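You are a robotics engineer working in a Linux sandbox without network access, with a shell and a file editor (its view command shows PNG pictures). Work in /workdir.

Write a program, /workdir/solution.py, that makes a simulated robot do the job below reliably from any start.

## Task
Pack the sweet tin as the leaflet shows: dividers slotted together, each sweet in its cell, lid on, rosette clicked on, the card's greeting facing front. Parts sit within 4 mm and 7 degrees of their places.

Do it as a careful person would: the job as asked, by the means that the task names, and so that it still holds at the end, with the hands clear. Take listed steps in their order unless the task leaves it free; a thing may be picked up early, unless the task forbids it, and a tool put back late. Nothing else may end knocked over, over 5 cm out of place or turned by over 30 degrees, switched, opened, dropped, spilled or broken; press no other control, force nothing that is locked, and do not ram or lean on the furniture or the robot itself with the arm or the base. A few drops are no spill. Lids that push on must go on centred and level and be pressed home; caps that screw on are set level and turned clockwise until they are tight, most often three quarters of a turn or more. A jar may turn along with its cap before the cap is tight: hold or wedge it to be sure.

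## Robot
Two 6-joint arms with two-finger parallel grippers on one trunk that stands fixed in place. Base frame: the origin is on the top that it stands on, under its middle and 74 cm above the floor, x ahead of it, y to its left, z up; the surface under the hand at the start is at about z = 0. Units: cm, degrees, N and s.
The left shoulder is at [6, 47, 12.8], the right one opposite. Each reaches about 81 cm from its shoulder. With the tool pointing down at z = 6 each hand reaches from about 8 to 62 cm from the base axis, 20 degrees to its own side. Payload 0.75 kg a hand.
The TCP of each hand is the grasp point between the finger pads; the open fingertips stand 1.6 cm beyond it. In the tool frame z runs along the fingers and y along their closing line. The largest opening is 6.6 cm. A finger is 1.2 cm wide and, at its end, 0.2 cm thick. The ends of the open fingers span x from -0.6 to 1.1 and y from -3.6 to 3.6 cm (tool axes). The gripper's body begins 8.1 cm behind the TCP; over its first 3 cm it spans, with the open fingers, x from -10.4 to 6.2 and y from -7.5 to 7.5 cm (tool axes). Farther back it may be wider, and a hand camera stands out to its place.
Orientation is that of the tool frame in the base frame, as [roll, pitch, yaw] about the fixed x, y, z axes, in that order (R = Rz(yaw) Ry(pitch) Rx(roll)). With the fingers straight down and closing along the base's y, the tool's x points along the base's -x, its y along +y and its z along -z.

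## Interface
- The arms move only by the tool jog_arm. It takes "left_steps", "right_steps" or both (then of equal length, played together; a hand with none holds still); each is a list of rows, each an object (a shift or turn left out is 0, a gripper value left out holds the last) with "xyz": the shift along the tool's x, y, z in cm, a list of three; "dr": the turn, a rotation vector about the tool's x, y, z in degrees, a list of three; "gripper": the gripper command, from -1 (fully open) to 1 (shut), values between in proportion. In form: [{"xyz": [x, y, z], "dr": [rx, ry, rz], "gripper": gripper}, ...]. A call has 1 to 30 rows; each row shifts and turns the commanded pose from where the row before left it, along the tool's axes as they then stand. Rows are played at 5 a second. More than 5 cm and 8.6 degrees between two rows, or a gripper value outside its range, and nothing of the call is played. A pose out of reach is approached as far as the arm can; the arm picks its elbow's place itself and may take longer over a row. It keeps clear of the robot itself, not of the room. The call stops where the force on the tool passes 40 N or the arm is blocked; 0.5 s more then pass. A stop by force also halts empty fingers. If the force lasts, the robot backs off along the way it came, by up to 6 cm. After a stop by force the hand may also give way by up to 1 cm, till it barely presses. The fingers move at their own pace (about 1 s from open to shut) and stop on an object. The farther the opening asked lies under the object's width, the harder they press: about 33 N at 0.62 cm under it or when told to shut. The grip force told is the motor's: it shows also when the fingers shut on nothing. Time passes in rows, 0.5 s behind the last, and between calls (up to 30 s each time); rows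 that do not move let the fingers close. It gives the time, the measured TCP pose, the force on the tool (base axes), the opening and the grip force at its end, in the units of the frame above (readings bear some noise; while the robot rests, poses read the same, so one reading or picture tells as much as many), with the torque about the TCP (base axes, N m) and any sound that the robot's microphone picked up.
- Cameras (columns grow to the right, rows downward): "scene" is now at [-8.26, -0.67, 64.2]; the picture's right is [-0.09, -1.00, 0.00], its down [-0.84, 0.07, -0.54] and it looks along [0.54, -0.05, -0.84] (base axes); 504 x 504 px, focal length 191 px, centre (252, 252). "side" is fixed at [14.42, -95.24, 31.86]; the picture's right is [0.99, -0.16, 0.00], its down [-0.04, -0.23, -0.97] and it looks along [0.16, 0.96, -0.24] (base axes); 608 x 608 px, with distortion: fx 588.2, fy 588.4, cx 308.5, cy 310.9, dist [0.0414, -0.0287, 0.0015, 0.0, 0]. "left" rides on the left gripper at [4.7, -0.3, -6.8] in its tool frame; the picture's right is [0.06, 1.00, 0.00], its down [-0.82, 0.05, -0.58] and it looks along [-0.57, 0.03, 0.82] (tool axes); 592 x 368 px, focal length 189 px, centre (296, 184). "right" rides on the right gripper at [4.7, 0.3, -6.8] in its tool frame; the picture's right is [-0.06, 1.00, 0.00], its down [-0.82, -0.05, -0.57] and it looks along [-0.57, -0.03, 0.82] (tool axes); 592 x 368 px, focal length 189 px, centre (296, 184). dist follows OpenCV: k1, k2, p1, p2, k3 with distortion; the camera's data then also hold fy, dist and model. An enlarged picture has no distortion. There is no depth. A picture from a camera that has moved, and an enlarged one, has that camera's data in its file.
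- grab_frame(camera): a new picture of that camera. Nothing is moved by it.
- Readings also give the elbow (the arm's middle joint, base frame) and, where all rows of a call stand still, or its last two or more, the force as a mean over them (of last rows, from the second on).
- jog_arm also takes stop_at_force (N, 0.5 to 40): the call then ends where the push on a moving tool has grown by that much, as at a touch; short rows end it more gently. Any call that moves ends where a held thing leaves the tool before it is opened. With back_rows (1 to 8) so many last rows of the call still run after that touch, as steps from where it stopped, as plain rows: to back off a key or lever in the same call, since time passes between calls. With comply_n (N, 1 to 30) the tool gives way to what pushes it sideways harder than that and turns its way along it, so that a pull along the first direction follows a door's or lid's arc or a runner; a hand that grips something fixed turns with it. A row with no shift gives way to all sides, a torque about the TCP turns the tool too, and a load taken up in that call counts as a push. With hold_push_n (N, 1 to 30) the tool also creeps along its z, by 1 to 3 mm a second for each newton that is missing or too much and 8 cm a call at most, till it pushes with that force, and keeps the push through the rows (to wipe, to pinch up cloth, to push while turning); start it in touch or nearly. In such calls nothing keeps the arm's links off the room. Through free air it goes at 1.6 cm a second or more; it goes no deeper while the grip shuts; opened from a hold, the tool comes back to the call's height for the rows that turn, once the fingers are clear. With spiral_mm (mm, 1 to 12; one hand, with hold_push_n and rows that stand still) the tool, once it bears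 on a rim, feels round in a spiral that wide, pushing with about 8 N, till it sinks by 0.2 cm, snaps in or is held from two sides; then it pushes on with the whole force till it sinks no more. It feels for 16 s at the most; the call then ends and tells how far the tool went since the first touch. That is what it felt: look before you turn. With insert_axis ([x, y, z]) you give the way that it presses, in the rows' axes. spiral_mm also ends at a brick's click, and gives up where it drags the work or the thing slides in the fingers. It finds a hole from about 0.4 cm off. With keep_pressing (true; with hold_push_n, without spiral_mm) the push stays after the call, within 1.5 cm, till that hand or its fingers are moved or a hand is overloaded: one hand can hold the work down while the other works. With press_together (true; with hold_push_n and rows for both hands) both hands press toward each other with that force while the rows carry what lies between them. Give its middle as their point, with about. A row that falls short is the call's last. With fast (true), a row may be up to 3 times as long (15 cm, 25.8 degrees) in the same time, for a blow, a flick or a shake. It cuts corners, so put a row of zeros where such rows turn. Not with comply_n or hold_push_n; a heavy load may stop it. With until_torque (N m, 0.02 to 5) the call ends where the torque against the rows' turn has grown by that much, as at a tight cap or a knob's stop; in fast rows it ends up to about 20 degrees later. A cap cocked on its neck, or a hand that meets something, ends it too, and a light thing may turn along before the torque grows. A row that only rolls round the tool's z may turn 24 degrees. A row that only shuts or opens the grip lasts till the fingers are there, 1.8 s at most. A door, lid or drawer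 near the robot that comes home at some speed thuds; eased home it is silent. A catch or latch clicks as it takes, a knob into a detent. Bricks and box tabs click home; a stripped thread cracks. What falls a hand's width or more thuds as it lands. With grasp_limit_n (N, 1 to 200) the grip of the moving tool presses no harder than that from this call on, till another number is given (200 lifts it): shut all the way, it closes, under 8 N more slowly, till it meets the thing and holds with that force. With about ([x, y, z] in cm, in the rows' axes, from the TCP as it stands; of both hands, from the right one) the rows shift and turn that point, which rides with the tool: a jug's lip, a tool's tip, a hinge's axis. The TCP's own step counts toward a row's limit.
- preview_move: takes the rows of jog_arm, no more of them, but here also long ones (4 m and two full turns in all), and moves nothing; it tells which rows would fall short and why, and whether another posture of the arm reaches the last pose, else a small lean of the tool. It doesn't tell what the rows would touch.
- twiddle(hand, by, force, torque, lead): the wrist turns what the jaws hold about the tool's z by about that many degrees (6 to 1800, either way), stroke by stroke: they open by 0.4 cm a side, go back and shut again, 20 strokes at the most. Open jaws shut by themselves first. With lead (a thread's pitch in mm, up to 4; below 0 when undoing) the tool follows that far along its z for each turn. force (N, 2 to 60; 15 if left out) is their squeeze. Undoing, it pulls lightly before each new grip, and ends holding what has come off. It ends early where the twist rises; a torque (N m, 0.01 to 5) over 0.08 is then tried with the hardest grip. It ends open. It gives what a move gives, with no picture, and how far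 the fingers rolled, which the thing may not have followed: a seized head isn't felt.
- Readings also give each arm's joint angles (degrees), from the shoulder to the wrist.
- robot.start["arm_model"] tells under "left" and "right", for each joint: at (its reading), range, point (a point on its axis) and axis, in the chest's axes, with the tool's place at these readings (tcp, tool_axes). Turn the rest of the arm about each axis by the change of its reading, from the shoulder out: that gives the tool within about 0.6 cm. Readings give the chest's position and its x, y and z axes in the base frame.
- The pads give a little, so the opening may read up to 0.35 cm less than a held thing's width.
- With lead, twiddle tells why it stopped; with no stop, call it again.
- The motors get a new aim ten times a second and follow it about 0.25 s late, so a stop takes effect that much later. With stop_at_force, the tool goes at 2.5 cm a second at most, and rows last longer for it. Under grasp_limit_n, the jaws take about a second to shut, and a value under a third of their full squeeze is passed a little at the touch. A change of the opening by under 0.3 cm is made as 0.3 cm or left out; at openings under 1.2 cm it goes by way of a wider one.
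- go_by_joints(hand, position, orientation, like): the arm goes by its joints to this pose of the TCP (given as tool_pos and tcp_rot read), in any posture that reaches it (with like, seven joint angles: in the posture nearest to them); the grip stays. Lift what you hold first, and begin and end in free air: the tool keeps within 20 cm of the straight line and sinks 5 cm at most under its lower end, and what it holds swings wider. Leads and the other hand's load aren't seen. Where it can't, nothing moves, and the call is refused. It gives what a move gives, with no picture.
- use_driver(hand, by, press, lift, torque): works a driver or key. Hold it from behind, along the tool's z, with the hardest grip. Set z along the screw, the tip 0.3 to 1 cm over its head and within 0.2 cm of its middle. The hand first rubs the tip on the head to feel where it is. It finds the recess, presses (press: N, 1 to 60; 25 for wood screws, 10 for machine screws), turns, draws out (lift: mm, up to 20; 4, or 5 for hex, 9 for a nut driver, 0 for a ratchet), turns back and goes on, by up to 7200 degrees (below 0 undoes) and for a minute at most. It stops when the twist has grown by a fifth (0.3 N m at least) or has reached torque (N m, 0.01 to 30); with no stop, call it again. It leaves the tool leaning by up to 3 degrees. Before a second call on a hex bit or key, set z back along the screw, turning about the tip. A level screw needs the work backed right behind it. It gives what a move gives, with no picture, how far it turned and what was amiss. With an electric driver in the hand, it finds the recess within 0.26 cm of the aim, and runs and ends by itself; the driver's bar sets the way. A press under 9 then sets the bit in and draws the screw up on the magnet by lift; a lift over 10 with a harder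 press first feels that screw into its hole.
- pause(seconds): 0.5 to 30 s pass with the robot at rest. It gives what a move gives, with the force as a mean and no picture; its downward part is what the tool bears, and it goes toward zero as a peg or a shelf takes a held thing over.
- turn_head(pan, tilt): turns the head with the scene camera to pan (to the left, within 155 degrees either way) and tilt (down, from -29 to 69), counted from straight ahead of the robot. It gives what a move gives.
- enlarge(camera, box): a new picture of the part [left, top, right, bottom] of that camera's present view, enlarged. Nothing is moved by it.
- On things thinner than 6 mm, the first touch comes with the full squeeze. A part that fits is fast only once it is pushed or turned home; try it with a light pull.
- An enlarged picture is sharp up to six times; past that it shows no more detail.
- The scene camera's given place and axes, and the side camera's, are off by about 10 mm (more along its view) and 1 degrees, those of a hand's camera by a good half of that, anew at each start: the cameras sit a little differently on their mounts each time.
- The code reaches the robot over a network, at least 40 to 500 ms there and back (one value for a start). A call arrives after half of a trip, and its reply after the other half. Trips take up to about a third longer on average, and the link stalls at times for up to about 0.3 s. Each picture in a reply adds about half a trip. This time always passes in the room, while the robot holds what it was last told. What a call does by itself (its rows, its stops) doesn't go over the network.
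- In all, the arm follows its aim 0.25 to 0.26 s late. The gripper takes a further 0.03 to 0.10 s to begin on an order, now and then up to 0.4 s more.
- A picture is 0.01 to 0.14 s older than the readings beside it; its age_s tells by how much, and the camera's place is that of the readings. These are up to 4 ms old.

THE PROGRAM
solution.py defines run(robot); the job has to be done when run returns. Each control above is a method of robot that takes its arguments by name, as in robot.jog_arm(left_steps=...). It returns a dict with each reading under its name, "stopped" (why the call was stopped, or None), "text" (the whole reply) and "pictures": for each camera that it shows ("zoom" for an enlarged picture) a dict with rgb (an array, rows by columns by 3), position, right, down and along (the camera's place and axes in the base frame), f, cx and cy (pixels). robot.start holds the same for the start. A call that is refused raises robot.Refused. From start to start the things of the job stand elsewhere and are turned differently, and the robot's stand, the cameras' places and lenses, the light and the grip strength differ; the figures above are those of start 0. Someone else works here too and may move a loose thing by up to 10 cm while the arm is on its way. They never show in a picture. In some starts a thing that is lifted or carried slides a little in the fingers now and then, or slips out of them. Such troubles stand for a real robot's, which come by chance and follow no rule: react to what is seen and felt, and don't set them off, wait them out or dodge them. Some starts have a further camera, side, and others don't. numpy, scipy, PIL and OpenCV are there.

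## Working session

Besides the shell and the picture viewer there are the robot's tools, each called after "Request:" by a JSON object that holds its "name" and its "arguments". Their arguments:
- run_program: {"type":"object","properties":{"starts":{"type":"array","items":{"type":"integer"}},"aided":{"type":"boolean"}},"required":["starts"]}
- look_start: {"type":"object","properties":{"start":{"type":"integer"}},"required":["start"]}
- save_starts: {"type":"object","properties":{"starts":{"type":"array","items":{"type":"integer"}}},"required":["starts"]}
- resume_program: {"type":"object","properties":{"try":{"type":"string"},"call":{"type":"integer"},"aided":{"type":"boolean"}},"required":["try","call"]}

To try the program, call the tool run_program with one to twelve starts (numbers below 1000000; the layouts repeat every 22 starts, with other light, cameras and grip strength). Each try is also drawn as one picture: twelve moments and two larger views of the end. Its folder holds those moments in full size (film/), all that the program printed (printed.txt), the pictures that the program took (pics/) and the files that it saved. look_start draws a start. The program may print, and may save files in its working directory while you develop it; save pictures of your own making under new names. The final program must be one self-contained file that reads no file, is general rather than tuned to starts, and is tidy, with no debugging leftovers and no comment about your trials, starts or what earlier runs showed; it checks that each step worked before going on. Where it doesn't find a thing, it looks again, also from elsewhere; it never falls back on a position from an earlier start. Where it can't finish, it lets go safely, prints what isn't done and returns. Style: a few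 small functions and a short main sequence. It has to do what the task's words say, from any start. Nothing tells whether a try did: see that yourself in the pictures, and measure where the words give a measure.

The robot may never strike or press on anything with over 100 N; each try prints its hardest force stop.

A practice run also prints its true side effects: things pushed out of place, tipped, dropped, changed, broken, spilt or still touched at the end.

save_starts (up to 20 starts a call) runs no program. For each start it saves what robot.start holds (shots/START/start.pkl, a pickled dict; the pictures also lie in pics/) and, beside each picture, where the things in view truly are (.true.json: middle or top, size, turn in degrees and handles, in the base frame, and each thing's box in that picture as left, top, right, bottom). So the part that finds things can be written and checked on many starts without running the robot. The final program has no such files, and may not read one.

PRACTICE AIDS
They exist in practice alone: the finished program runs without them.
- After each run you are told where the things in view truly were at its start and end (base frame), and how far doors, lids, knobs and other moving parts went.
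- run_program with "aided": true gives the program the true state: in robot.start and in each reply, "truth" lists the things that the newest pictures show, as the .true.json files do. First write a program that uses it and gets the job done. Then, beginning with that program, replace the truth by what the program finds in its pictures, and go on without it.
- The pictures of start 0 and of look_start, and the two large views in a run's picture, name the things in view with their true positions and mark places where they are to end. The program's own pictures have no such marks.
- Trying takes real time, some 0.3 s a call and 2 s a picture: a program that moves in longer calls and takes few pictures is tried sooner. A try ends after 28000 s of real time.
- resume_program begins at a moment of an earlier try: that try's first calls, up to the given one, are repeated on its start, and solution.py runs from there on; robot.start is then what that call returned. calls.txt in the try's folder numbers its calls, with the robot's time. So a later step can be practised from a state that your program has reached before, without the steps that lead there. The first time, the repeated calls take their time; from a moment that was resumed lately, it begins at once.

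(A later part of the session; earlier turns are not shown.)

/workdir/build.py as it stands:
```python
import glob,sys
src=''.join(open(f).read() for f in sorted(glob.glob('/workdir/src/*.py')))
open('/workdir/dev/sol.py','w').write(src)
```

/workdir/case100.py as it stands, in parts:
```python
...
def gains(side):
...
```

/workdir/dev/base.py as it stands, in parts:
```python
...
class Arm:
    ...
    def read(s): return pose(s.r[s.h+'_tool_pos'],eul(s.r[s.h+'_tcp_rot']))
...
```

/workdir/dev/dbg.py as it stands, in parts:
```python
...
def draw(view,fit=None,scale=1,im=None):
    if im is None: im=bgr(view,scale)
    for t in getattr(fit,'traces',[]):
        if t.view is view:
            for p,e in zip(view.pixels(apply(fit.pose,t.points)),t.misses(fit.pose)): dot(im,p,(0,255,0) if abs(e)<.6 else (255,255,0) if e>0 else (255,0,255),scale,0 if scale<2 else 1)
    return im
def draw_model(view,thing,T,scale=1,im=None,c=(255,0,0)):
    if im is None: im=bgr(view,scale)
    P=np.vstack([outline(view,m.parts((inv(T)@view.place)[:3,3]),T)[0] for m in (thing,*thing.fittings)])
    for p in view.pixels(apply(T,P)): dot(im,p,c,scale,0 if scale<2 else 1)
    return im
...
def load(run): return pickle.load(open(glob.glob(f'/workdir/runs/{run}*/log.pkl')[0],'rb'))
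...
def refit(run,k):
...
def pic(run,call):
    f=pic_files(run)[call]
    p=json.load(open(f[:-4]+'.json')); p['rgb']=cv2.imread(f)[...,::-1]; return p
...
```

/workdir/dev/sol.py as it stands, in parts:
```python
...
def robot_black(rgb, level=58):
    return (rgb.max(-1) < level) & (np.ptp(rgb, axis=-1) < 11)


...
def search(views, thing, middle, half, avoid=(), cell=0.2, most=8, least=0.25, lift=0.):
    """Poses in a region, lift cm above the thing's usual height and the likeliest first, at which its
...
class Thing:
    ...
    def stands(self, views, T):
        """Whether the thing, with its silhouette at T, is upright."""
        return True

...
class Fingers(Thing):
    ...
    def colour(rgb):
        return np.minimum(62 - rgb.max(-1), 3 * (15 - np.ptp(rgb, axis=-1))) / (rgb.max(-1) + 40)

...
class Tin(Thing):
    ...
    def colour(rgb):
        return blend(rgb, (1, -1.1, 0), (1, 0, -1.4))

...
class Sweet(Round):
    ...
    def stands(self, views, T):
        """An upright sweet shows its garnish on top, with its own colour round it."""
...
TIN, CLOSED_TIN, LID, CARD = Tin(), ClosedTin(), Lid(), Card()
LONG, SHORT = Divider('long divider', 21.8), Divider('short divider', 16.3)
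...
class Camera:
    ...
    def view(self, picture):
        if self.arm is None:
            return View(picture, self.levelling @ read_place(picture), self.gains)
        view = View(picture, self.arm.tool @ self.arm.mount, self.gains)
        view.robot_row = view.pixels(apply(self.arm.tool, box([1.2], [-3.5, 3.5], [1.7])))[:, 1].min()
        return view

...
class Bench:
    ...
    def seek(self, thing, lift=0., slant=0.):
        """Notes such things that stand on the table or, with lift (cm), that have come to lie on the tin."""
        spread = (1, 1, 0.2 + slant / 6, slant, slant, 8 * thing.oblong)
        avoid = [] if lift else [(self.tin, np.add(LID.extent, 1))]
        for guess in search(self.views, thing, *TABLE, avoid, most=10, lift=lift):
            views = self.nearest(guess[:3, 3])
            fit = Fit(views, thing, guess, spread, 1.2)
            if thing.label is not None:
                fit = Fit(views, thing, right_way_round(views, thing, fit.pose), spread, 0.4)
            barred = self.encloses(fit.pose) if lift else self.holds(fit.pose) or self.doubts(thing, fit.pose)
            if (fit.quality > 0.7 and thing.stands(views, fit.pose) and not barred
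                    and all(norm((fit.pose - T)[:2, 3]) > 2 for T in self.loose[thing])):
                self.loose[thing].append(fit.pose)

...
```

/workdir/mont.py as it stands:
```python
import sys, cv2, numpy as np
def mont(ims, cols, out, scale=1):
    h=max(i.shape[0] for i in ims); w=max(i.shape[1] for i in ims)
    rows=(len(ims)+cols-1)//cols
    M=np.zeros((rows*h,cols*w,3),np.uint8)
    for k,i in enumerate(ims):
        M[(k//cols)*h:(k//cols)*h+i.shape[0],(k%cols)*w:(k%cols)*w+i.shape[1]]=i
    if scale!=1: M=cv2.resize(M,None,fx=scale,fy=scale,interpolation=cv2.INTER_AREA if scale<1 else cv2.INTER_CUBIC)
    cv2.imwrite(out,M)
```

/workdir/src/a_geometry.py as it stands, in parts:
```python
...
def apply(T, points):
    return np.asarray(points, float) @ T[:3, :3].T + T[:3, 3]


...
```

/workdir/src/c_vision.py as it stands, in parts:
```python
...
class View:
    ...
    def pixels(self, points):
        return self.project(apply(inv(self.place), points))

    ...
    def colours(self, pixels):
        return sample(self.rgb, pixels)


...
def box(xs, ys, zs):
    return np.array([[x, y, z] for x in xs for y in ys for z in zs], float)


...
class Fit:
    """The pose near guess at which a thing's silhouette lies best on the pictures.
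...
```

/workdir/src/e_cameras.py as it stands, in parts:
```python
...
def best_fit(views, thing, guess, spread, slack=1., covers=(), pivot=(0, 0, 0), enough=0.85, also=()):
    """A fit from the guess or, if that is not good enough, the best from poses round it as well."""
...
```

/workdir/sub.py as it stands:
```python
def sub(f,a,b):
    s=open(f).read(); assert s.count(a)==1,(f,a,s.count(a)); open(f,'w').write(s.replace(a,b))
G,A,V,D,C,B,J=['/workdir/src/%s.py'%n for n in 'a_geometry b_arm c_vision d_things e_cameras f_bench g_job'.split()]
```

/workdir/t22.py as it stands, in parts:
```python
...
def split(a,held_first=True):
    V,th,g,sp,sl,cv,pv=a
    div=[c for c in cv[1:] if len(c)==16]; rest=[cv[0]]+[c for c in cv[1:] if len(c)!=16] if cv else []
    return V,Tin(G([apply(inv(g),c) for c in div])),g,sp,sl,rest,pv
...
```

```bash
cd /workdir && cat > t8.py <<'E'
import sys; sys.path.insert(0,'dev')
from dbg import *
ims=[]
for k in (14,32,44):
    a=refit('047_start113',k); f=best_fit(*a)
    for v in a[0][:2]:
        ims.append(draw(v,f,1,draw_model(v,a[1],f.pose))); 
        ims.append(np.dstack([255*(LONG.colour(v.rgb)>0),255*(TIN.colour(v.rgb)>0),255*robot_black(v.rgb)]).astype(np.uint8))
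mont(ims,3,'/workdir/v/a.png')
b,_,_=pickle.load(open('runs/047_start113/state_s0.pkl','rb'))
for c in (b.scene,*[a.camera for a in b.arms]): print({k:v for k,v in c.__dict__.items() if k in('gain','gains','white','tone')})
E
python t8.py; cat src/e_cameras.py
```

```text
{'gains': array([0.97, 1.  , 1.01])}
{'gains': array([0.74, 1.  , 0.98])}
{'gains': array([0.99, 1.  , 0.96])}


# ---------------------------------------------------------------- cameras and their calibration

class Camera:
    """The head's camera or, with arm, that hand's."""

    def __init__(self, robot, arm=None):
        self.robot, self.arm, self.name = robot, arm, arm.side if arm else 'scene'
        self.levelling, self.gains, self.wide = np.eye(4), np.ones(3), None

    def view(self, picture):
        if self.arm is None:
            return View(picture, self.levelling @ read_place(picture), self.gains)
        view = View(picture, self.arm.tool @ self.arm.mount, self.gains)
        view.robot_row = view.pixels(apply(self.arm.tool, box([1.2], [-3.5, 3.5], [1.7])))[:, 1].min()
        return view

    def look(self):
        self.wide = self.view(self.robot.grab_frame(camera=self.name)['pictures'][self.name])
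        return self.wide

    def balance(self, view, tin):
        """Sets the colour gains by the cream floor of the empty tin."""
        floor = apply(tin, box(np.arange(-8, 8, 0.5), np.arange(-5, 5, 0.5), [TIN.floor]))
        rgb = view.colours(view.pixels(floor[None]))[0] / self.gains
        rgb = rgb[(rgb.min(1) > 90) & (rgb.max(1) < 248)]
        if len(rgb) > 30:
            self.gains = np.array([1.01, 1, 0.895]) / np.median(rgb / rgb[:, 1:2], 0)

    def zoom(self, points):
        """An enlarged picture that takes in these points, as they lay in the last wide one."""
        pixels, size = self.wide.pixels(points), self.wide.size
        low, high = np.clip(pixels.min(0), 0, size), np.clip(pixels.max(0), 0, size)
        span = np.round(size * np.clip(((high - low) / size).max(), 1 / 6, 0.9))
        corner = np.clip(np.round((low + high - span) / 2), 0, size - span)
        reply = self.robot.enlarge(camera=self.name, box=np.r_[corner, corner + span].astype(int).tolist())
        return self.view(reply['pictures']['zoom'])

    def study(self, thing, T):
        """A wide picture, and enlarged ones of the thing's fine parts."""
        return [self.look()] + [self.zoom(apply(T, detail)) for detail in thing.details]

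    def zoom_on(self, thing, T, margin=2.):
        corners = np.vstack(thing.parts(np.zeros(3)))
        return self.zoom(apply(T, box(*np.c_[corners.min(0) - margin, corners.max(0) + margin])))


def best_fit(views, thing, guess, spread, slack=1., covers=(), pivot=(0, 0, 0), enough=0.85, also=()):
    """A fit from the guess or, if that is not good enough, the best from poses round it as well."""
    shifts, fits = 0.5 * slack * np.eye(3)[np.array(spread[:3]) > 0.12], []
    for shift in [np.zeros(3), *shifts, *-shifts, *also]:
        fits.append(Fit(views, thing, guess @ pose(*shift), spread, slack, covers, pivot))
        if fits[-1].quality > enough and fits[-1].seen > 40:
            break
    return max(fits, key=lambda fit: fit.quality * min(fit.seen, 40) + (fit is fits[0]))


def on_table(T):
    return pose(T[0, 3], T[1, 3], rz=heading(T))


def fit_mount(arm, view):
    """How the camera sits on the hand, going by the outline of the fingers; None if that is not clear."""
    fit = best_fit([view], Fingers(arm.opening), view.place @ inv(MOUNTS[arm.side]), (0.5, 0.5, 0.5, 0.12, 0.12, 0.12), 1.1)
    return twist(inv(fit.pose) @ view.place @ inv(MOUNTS[arm.side])) if fit.quality > 0.85 else None


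def fit_joint_offsets(arm, mount, tin, sightings):
    """Sets the arm's base and joint offsets so that it sees the tin where it is, from every posture."""

    def misses(x):
        arm.base = pose(*arm.shoulder) @ pose(x[0], x[1], x[2], rz=x[3]) @ pose(*-arm.shoulder)
        arm.offsets, arm.mount = np.r_[0, x[4:9]], pose(*x[9:]) @ pose(*mount) @ MOUNTS[arm.side]
        return np.concatenate([twist(inv(tin) @ arm.true_pose(q) @ arm.mount @ seen) / np.hypot(doubt, floor)
                               for q, seen, doubt in sightings])

    floor = np.array([0.05, 0.05, 0.05, 0.15, 0.15, 0.15])
    spread = np.array([1.5, 1.5, 0.15, 2, 1.5, 1.5, 3, 2, 2, 0.04, 0.04, 0.04, 0.15, 0.15, 0.15])
    x = least_squares(misses, np.zeros(15), spread, 1e3)[0]
    return misses(least_squares(misses, x, spread, 4.)[0])
```

View /workdir/v/a.png

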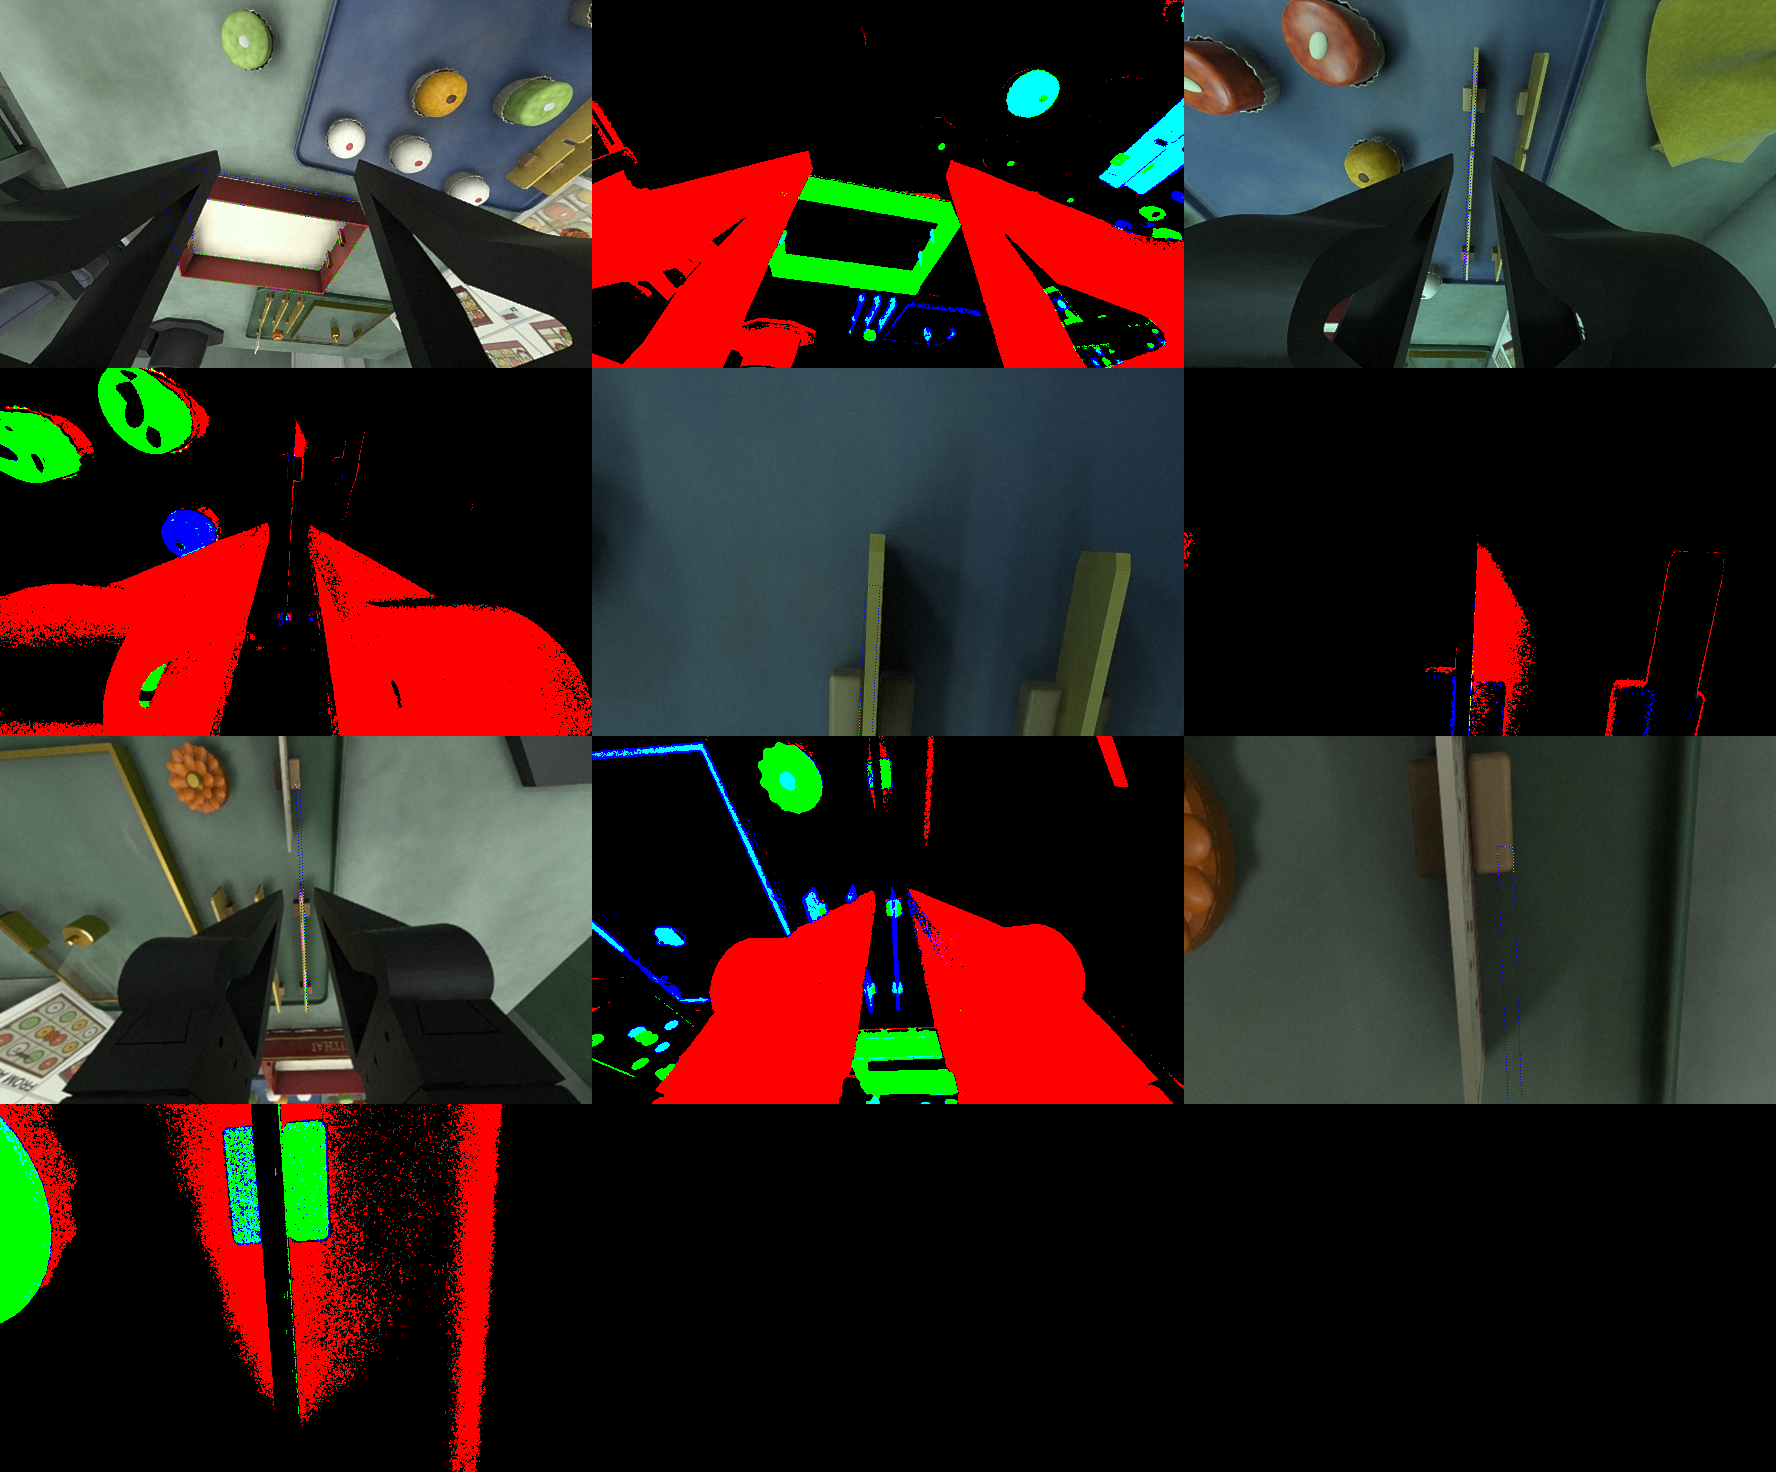

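```bash
cd /workdir && python - <<'E'
import sys; sys.path.insert(0,'dev')
from dbg import *
import re,collections
G=[]
for f in sorted(glob.glob('runs/0[34]*/state_s0.pkl')):
    try: b,_,_=pickle.load(open(f,'rb'))
    except Exception as e: continue
    G.append([c.gains[[0,2]] for c in (b.scene,*[a.camera for a in b.arms])])
G=np.array(G); print(len(G))
for i in range(3):
    for j in range(2): print(i,j,np.sort(G[:,i,j])[[0,1,2,3,len(G)//2,-4,-3,-2,-1]])
D=collections.defaultdict(list)
for f in glob.glob('runs/04[0147]*/printed.txt')+glob.glob('runs/03[89]*/printed.txt'):
    for l in open(f):
        m=re.search(r'scene (.*) q([\d.]+) n',l)
        if m: D[m.group(1)].append(float(m.group(2)))
for k,v in D.items(): print(k,np.histogram(v,[.5,.6,.65,.7,.75,.8,.85,.9,.95,2])[0])
E
for n in 107 112; do grep -v '^---' runs/047_start$n/printed.txt | cut -c1-150 | head -24; done
```

```text
44
0 0 [0.96 0.97 0.97 0.97 1.   1.03 1.03 1.03 1.04]
0 1 [0.94 0.95 0.95 0.96 1.   1.02 1.03 1.03 1.04]
1 0 [0.74 0.91 0.93 0.93 1.   1.03 1.04 1.04 1.05]
1 1 [0.94 0.95 0.95 0.95 0.99 1.02 1.02 1.03 1.06]
2 0 [0.93 0.93 0.95 0.97 1.   1.04 1.04 1.06 1.11]
2 1 [0.91 0.94 0.94 0.94 0.98 1.02 1.03 1.04 1.04]
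long divider [21  1  2  1  0  0  0 28 43]
short divider [ 6  0  0  0  0  0  3 78  3]
carrot barfi [  1   0   1   7   9   0   0   4 150]
besan laddoo [  1   3   0   0   0   0   2  44 376]
pista peda [ 15   2   0   0   0   0   4  85 284]
coconut laddoo [ 74   8  10   2   6   3   8  11 462]
lid [ 7  3  1 16  4  0  2  2 18]
rosette [ 0  0  0  0  0  0  0  1 25]
card [100  28   9   2   0   0   0   0  41]
  #1 tin q0.99 w0.91 n453 d [ 0.08 -0.13  1.06 -0.31  0.59 -1.04]
tin [42.54 -3.84  0.    0.    0.   82.96] berth [20. -2.  0.  0.  0. 90.]
  #2 tin q0.91 w0.78 n193 d [ 1.05  1.56  0.69 -0.05 -2.62  1.88]
  #3 tin q0.94 w0.83 n244 d [ 0.16  0.02 -0.06 -0.42  0.25 -0.16]
  #4 tin q0.95 w0.85 n188 d [ 0.16  0.11 -0.18 -0.31 -0.08 -0.11]
calibrated right 3 0.59 [ 0.    0.58 -0.68 -0.93  1.94  0.77] [ 1.75  0.7   0.05  0.    0.   -1.01] 3 [ 0.38  0.08  0.19 -0.09  0.21  0.11] [0.   0.01
  #5 tin q0.98 w0.88 n232 d [ 0.14 -0.24  0.1  -0.    0.    0.18]
  #6 tin q0.91 w0.81 n199 d [-0.01  0.01 -0.01 -0.    0.   -0.03]
  #7 tin q0.94 w0.76 n172 d [ 0.06  0.   -0.04 -0.    0.   -0.07]
took tin 0.29 [-0.03  0.01 -0.07  0.1  -0.26 -0.05]
  #8 tin q1.00 w0.91 n469 d [ 0.04 -0.77  0.05 -0.02 -0.2   2.23]
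  #9 tin q0.26 w0.01 n257 d [-1.53 -2.37 -1.82 -2.89 -1.61  2.88]
  #10 tin q0.26 w0.00 n179 d [-1.87 -0.11 -2.28 -1.   -1.51  1.14]
  #11 tin q0.13 w0.02 n286 d [-2.09 -1.84 -1.62 -1.15 -1.35  0.46]
  #12 tin q0.36 w0.01 n344 d [-2.27 -1.59 -1.49 -1.15 -1.98  0.19]
  #13 tin q0.26 w0.00 n225 d [-1.28 -0.03 -2.32 -0.41  0.76  0.59]
  #14 tin q0.28 w0.00 n148 d [-1.87 -0.02 -2.31 -0.06 -1.44  0.31]
TROUBLE the left hand does not see the tin where it should be
  #15 tin q0.89 w0.80 n455 d [ 0.07 -0.62  0.01 -0.9  -0.08 -2.25]
tin [29.22 -5.6   0.    0.    0.   90.75] berth [20.  -2.2  0.   0.   0.  90. ]
  #16 tin q0.87 w0.67 n174 d [ 0.77 -0.37  0.02 -0.67  0.2  -0.68]
  #17 tin q0.90 w0.76 n254 d [-0.38  0.16  0.19  0.42 -0.38  0.34]
  #18 tin q0.97 w0.88 n184 d [-0.03  0.09 -0.02  0.34 -0.24  0.1 ]
calibrated right 3 0.75 [ 0.    0.51 -0.55 -0.61  1.93  1.81] [ 1.39 -0.29  0.02  0.    0.    0.46] 3 [ 0.36  0.08  0.23 -0.08  0.21  0.09] [0.01 0.01
  #1 tin q0.95 w0.87 n423 d [-0.22 -0.99  0.1  -0.72  0.36  0.65]
tin [45.49 -5.02  0.    0.    0.   90.65] berth [20.  -1.8  0.   0.   0.  90. ]
  #2 tin q0.87 w0.72 n201 d [-0.2   2.08  1.06  0.68 -3.59 -6.35]
  #3 tin q0.91 w0.83 n267 d [-0.03  0.04  0.03 -0.3   0.25 -0.15]
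  #4 tin q0.95 w0.89 n195 d [ 0.06  0.03 -0.11 -0.   -0.14  0.08]
calibrated right 3 0.31 [ 0.    0.51 -0.42 -2.97  1.86 -4.46] [ 1.45 -0.32  0.03  0.    0.    1.8 ] 3 [-0.39 -0.2   0.65 -0.21  0.02  0.56] [0.01 0.01
  #5 tin q0.98 w0.89 n306 d [ 0.06  0.06  0.11 -0.    0.    0.03]
  #6 tin q0.98 w0.88 n271 d [ 0.05  0.01 -0.02 -0.    0.   -0.01]
  #7 tin q0.96 w0.83 n243 d [-0.01  0.01  0.02 -0.    0.    0.05]
took tin 0.28 [-0.02 -0.02  0.02 -0.1  -0.12  0.17]
  #8 tin q0.99 w0.91 n473 d [-0.05 -0.79  0.01 -0.06 -0.08  2.5 ]
  #9 tin q0.26 w0.02 n297 d [-2.   -0.83  0.25 -2.12  4.1   0.67]
  #10 tin q0.28 w0.00 n195 d [-2.36  0.01  0.51 -1.91  3.61  0.21]
  #11 tin q0.16 w0.01 n458 d [-1.77  0.12  0.39 -1.84  2.11 -1.85]
  #12 tin q0.39 w0.01 n413 d [-1.97  0.    0.47 -0.81  1.5  -0.85]
  #13 tin q0.46 w0.30 n322 d [-2.49 -5.97  0.55 -7.82  3.07 -2.96]
  #14 tin q0.33 w0.00 n159 d [-2.17  0.05  0.83 -0.96  3.55 -0.92]
TROUBLE the left hand does not see the tin where it should be
  #15 tin q0.89 w0.79 n466 d [-0.11 -0.86  0.01 -0.93  0.06  1.03]
tin [28.85 -3.75  0.    0.    0.   88.03] berth [20.  -1.8  0.   0.   0.  90. ]
  #16 tin q0.87 w0.76 n178 d [-0.03  0.06  0.31  0.27 -1.02  0.1 ]
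  #17 tin q0.92 w0.78 n261 d [ 0.12 -0.03 -0.17 -0.64  0.63 -0.33]
  #18 tin q0.99 w0.92 n191 d [ 0.14  0.07 -0.14 -0.32 -0.01 -0.11]
calibrated right 3 0.65 [ 0.    0.54 -0.12 -3.05  1.94 -4.94] [1.59 0.01 0.04 0.   0.   1.26] 3 [-0.39 -0.2   0.65 -0.21 -0.    0.53] [0.   0.01 0.02]
```

```bash
cd /workdir && grep -n "^class View" -A16 src/c_vision.py && cat > t9.py <<'E'
import sys; sys.path.insert(0,'dev')
from dbg import *
import re
for run in ['047_start113','047_start109','047_start110','047_start111','047_start114','044_start104','044_start106','041_start89','040_start91','041_start83']:
    log=load(run); txt=open(f'runs/{run}/printed.txt').read().split('STATE s0')[0]
    ks=[int(k) for k in re.findall(r'#(\d+) tin',txt)]
    calls=[(i,l[1]['camera']) for i,l in enumerate(log) if l[0]=='grab_frame' and l[1]['camera']!='scene']
    S={'left':[],'right':[]}; P={'left':[],'right':[]}; j=0
    for k in ks:
        a=refit(run,k)
        if a[0][0].rgb.shape[0]!=368: continue
        i,cam=calls[j]; j+=1
        if a[3][0]<2: continue
        f=Fit(*a); v=a[0][0]; v.rgb=pic(run,i)['rgb'].astype(np.float32)
        floor=apply(f.pose,box(np.arange(-8,8,.5),np.arange(-5,5,.5),[TIN.floor])); rgb=v.colours(v.pixels(floor[None]))[0]
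        g=np.array([1.01,1,.895])*rgb[:,1:2]/(rgb+1e-3); ok=(rgb.min(1)>90)&(rgb.max(1)<248)
        P[cam].append('%d:%.2f/%.2f'%(ok.sum(),*np.median(g[ok],0)[[0,2]]) if ok.sum()>30 else '-'); S[cam]+=list(g[ok&(abs(g-1).max(1)<.13)])
    for cam in S: print(run[4:],cam,np.median(S[cam],0)[[0,2]],*P[cam])
E
python t9.py
```

```text
5:class View:
6-    """A picture, the place of its camera, and the first row in which the robot may hide things."""
7-
8-    def __init__(self, picture, place, gains=1.):
9-        self.rgb, self.f, self.place = (picture['rgb'] * gains).astype(np.float32, order='C'), picture['f'], place
10-        self.centre = np.array([picture['cx'], picture['cy']]) - 0.5
11-        self.size, self.robot_row = np.array(self.rgb.shape[1::-1]), 0
12-
13-    def project(self, points):
14-        """Pixels of points given in the camera's frame."""
15-        return self.centre + self.f * points[..., :2] / np.maximum(points[..., 2:], 0.3)
16-
17-    def pixels(self, points):
18-        return self.project(apply(inv(self.place), points))
19-
20-    def takes_in(self, point):
21-        return (abs(self.pixels(point) - self.size / 2) < self.size / 2).all()
start113 left [0.97 0.99] 636:0.97/1.00 69:0.97/1.01 640:0.97/1.00 - 45:0.97/0.99 582:0.97/0.98 353:0.97/0.99 524:0.97/0.99 44:0.74/0.98
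start113 right [0.99 0.97] 616:0.99/0.97 638:0.99/0.96 571:0.99/0.98 583:0.99/0.97 585:0.99/0.98 603:0.99/0.96
start109 left [1.   1.01] 582:1.00/1.01 435:1.00/1.01 640:1.00/1.01 453:1.01/0.99 640:1.01/0.98 93:1.00/1.02 172:1.00/1.01 380:1.00/1.01 108:1.00/1.01
start109 right [1. 1.] 191:1.00/1.00 182:1.00/0.99 180:1.00/1.01 630:1.00/1.00 371:1.00/1.00 59:1.00/1.00
start110 left [1.01 1.  ] 569:1.00/1.01 523:1.00/1.01 640:1.00/1.01 640:1.01/0.98 640:1.01/0.97 493:1.01/0.99 501:1.01/0.99 555:1.01/0.99 57:1.00/1.00
start110 right [0.99 1.  ] 640:0.98/1.00 640:0.99/0.98 552:0.99/1.00 640:0.98/1.01 556:0.98/1.01 620:0.99/0.98
start111 left [0.99 1.03] 169:0.99/1.04 640:0.99/1.02 529:0.99/1.03 640:0.99/1.03 574:0.99/1.04 640:0.99/1.02
start111 right [0.93 1.04] 478:0.92/1.04 187:0.92/1.04 339:0.92/1.04 90:0.93/1.03 - 80:0.92/1.04 193:0.93/1.03 496:0.93/1.03 -
start114 left [0.98 1.02] 626:0.98/1.02 503:0.98/1.02 640:0.98/1.02 259:0.98/1.01 549:0.99/1.00 500:0.98/1.01 243:0.98/1.02 369:0.98/1.02 223:0.98/1.01
start114 right [1. 1.] 640:1.00/1.00 640:1.00/0.99 363:1.00/1.01 544:1.00/1.01 507:1.00/1.01 640:1.00/0.99
start104 left [1.02 1.  ] 639:1.01/1.00 503:1.02/1.00 640:1.01/1.00 603:1.02/0.98 63:1.01/0.99 158:1.01/1.00 402:1.02/0.99 577:1.02/0.99 137:1.01/0.99
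start104 right [0.99 0.98] 138:0.99/0.98 - 178:0.99/0.99 382:0.99/0.98 - -
start106 left [1.   0.96] 640:1.00/0.97 521:1.00/0.97 640:1.00/0.97 640:1.00/0.96 640:1.00/0.95 514:1.00/0.96 640:1.00/0.96 574:1.00/0.96 640:1.00/0.95
start106 right [0.97 0.97] 616:0.97/0.97 640:0.97/0.96 505:0.97/0.97 635:0.97/0.97 592:0.97/0.97 297:0.97/0.96
start89 left [1.04 0.95] 640:1.05/0.95 640:1.04/0.95 542:1.05/0.95 640:1.05/0.96 555:1.05/0.96 640:1.04/0.95
start89 right [1.01 0.95] 635:1.01/0.96 516:1.01/0.96 640:1.01/0.96 563:1.01/0.95 640:1.01/0.94 519:1.01/0.95 640:1.01/0.95 565:1.01/0.95 623:1.01/0.94
start91 left [1.02 0.96] 634:1.02/0.97 441:1.02/0.97 640:1.02/0.97 610:1.03/0.95 632:1.02/0.95 162:1.02/0.97 592:1.03/0.96 583:1.03/0.96 336:1.02/0.96
start91 right [1.   0.95] 612:1.00/0.96 632:1.00/0.95 564:1.00/0.96 583:1.00/0.96 582:1.00/0.96 593:1.00/0.94
start83 left [1.01 0.99] 84:1.01/0.99 624:1.01/0.98 234:1.01/0.99 324:1.01/0.99 471:1.01/0.99 450:1.01/0.98
start83 right [1.   0.98] 587:0.99/0.99 541:1.00/0.99 640:1.00/0.98 640:1.00/0.98 640:1.00/0.97 531:1.00/0.98 640:1.00/0.98 585:1.00/0.98 640:1.00/0.97
```

```bash
cd /workdir && grep 'scene lid q0.[678]' runs/04[0147]*/printed.txt runs/03[89]*/printed.txt | sed 's/printed.txt//; s/  */ /g' | awk '{k=$1; c[k]++; if(c[k]<=3) print}' | cut -c1-110; grep 'scene coconut laddoo q0.[78]\|scene carrot barfi q0.[78]' runs/04[0147]*/printed.txt runs/03[89]*/printed.txt | sed 's/printed.txt//; s/  */ /g' | awk '{k=$1; c[k]++; if(c[k]<=2) print}' | cut -c1-110
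```

```text
runs/040_start71/: #450 scene lid q0.72 n483 [ 45.87 -32.85 0.3 90.9 ]
runs/040_start79/: #610 scene lid q0.64 n518 [ 44.88 -24.13 -0.03 90.52]
runs/040_start79/: #611 scene lid q0.89 n475 [ 44.89 -24.13 -0.05 -89.46]
runs/040_start84/: #306 scene lid q0.75 n601 [ 44.02 -29.11 0.09 89.39]
runs/040_start91/: #305 scene lid q0.75 n583 [ 43.89 -28.34 0.1 90.3 ]
runs/041_start83/: #298 scene lid q0.74 n664 [ 37.35 -32.42 0.27 89.92]
runs/041_start88/: #308 scene lid q0.74 n639 [ 38.18 -33.65 0.05 90.22]
runs/041_start89/: #284 scene lid q0.74 n636 [ 39.1 -33.71 -0.48 90.3 ]
runs/041_start97/: #391 scene lid q0.71 n591 [ 38.79 -32.43 0.68 90.65]
runs/044_start104/: #963 scene lid q0.76 n609 [ 44.33 -28.18 0.47 89.93]
runs/044_start104/: #975 scene lid q0.63 n649 [ 41.61 -20.53 0.6 89.93]
runs/044_start104/: #976 scene lid q0.89 n596 [ 41.6 -20.52 0.62 -90.04]
runs/044_start105/: #643 scene lid q0.72 n567 [ 39.84 -31.96 0.14 90. ]
runs/044_start106/: #695 scene lid q0.71 n575 [ 45.33 -27.25 0.58 91.69]
runs/044_start106/: #718 scene lid q0.64 n748 [ 30.67 -6.65 3.27 -89.27]
runs/044_start106/: #733 scene lid q0.73 n745 [ 30.58 -6.68 3.43 -89.54]
runs/047_start107/: #382 scene lid q0.66 n499 [ 45.5 -33.63 0.93 90.63]
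runs/047_start108/: #351 scene lid q0.72 n580 [ 39.84 -33.29 0.32 90.54]
runs/047_start109/: #282 scene lid q0.75 n585 [ 44.91 -27.57 -0.02 90.22]
runs/047_start110/: #272 scene lid q0.72 n596 [ 38.7 -33.18 0.09 89.46]
runs/047_start111/: #285 scene lid q0.71 n558 [ 39.68 -32.2 0.42 90.93]
runs/047_start112/: #349 scene lid q0.70 n502 [ 46.62 -33.34 0.08 90.72]
runs/047_start114/: #325 scene lid q0.70 n630 [ 43.09 -28.01 0.39 90.47]
runs/039_start70/: #345 scene lid q0.74 n600 [ 43.41 -30.14 0.25 90.59]
runs/039_start74/: #316 scene lid q0.74 n575 [ 44.25 -28.48 0.21 89.6 ]
runs/039_start75/: #372 scene lid q0.73 n587 [ 40.38 -33.29 0.52 90.09]
runs/040_start71/: #324 scene coconut laddoo q0.71 n58 [12.17 18.66 0.09 0. ]
runs/040_start71/: #362 scene coconut laddoo q0.80 n65 [18.35 15.62 0.68 -0. ]
runs/041_start97/: #257 scene coconut laddoo q0.79 n52 [34.82 0.92 0.21 -0. ]
runs/044_start100/: #132 scene carrot barfi q0.73 n84 [27.83 17.88 0.74 -0. ]
runs/044_start100/: #135 scene carrot barfi q0.74 n84 [27.71 17.85 0.87 0. ]
runs/044_start104/: #589 scene coconut laddoo q0.84 n50 [14.42 17.13 0.84 0. ]
runs/044_start104/: #599 scene coconut laddoo q0.86 n50 [14.42 17.13 0.86 0. ]
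runs/044_start105/: #457 scene coconut laddoo q0.85 n39 [ 12.53 -18.13 0.41 -0. ]
runs/038_start48/: #524 scene carrot barfi q0.76 n45 [38.13 6.44 0.42 0. ]
runs/038_start53/: #446 scene carrot barfi q0.70 n49 [35.05 3.71 0.5 -0. ]
runs/038_start61/: #144 scene carrot barfi q0.71 n45 [23.87 26.8 0.52 -0. ]
runs/038_start61/: #150 scene carrot barfi q0.72 n47 [23.82 26.76 0.61 -0. ]
runs/038_start69/: #177 scene coconut laddoo q0.75 n48 [28.32 31.99 0.42 0. ]
runs/039_start71/: #171 scene coconut laddoo q0.88 n43 [39.23 38.55 0.56 -0. ]
runs/039_start71/: #226 scene coconut laddoo q0.88 n43 [39.23 38.55 0.56 -0. ]
```

```bash
cd /workdir && cat > e1.py <<'E'
from sub import *
sub(V,"        self.size, self.robot_row = np.array(self.rgb.shape[1::-1]), 0\n","        self.size, self.gains, self.robot_row = np.array(self.rgb.shape[1::-1]), gains, 0\n")
sub(C,"self.levelling, self.gains, self.wide = np.eye(4), np.ones(3), None","self.levelling, self.gains, self.samples, self.wide = np.eye(4), np.ones(3), [], None")
sub(C,'''        """Sets the colour gains by the cream floor of the empty tin."""''','''        """Sets the colour gains by the cream floor of the empty tin, as this picture and earlier ones show it."""''')
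sub(C,'''[0] / self.gains
        rgb = rgb[(rgb.min(1) > 90) & (rgb.max(1) < 248)]
        if len(rgb) > 30:
            self.gains = np.array([1.01, 1, 0.895]) / np.median(rgb / rgb[:, 1:2], 0)
''','''[0] / view.gains
        rgb = rgb[(rgb.min(1) > 90) & (rgb.max(1) < 248)]
        self.samples += [gains for gains in [1.01, 1, 0.895] * rgb[:, 1:2] / rgb if abs(gains - 1).max() < 0.15]
        if len(self.samples) > 30:
            self.gains = np.median(self.samples, 0)
''')
sub(B,'''        avoid = [] if lift else [(self.tin, np.add(LID.extent, 1))]
''','''        avoid = [] if lift else [(self.tin, np.add(LID.extent, 1))]
        enough = 0.8 if self.views is self.tiles and not lift else 0.7
''')
sub(B,"            if (fit.quality > 0.7 and thing.stands(views, fit.pose) and not barred","            if (fit.quality > enough and thing.stands(views, fit.pose) and not barred")
E
python e1.py && python build.py
```

```text
(no output)
```

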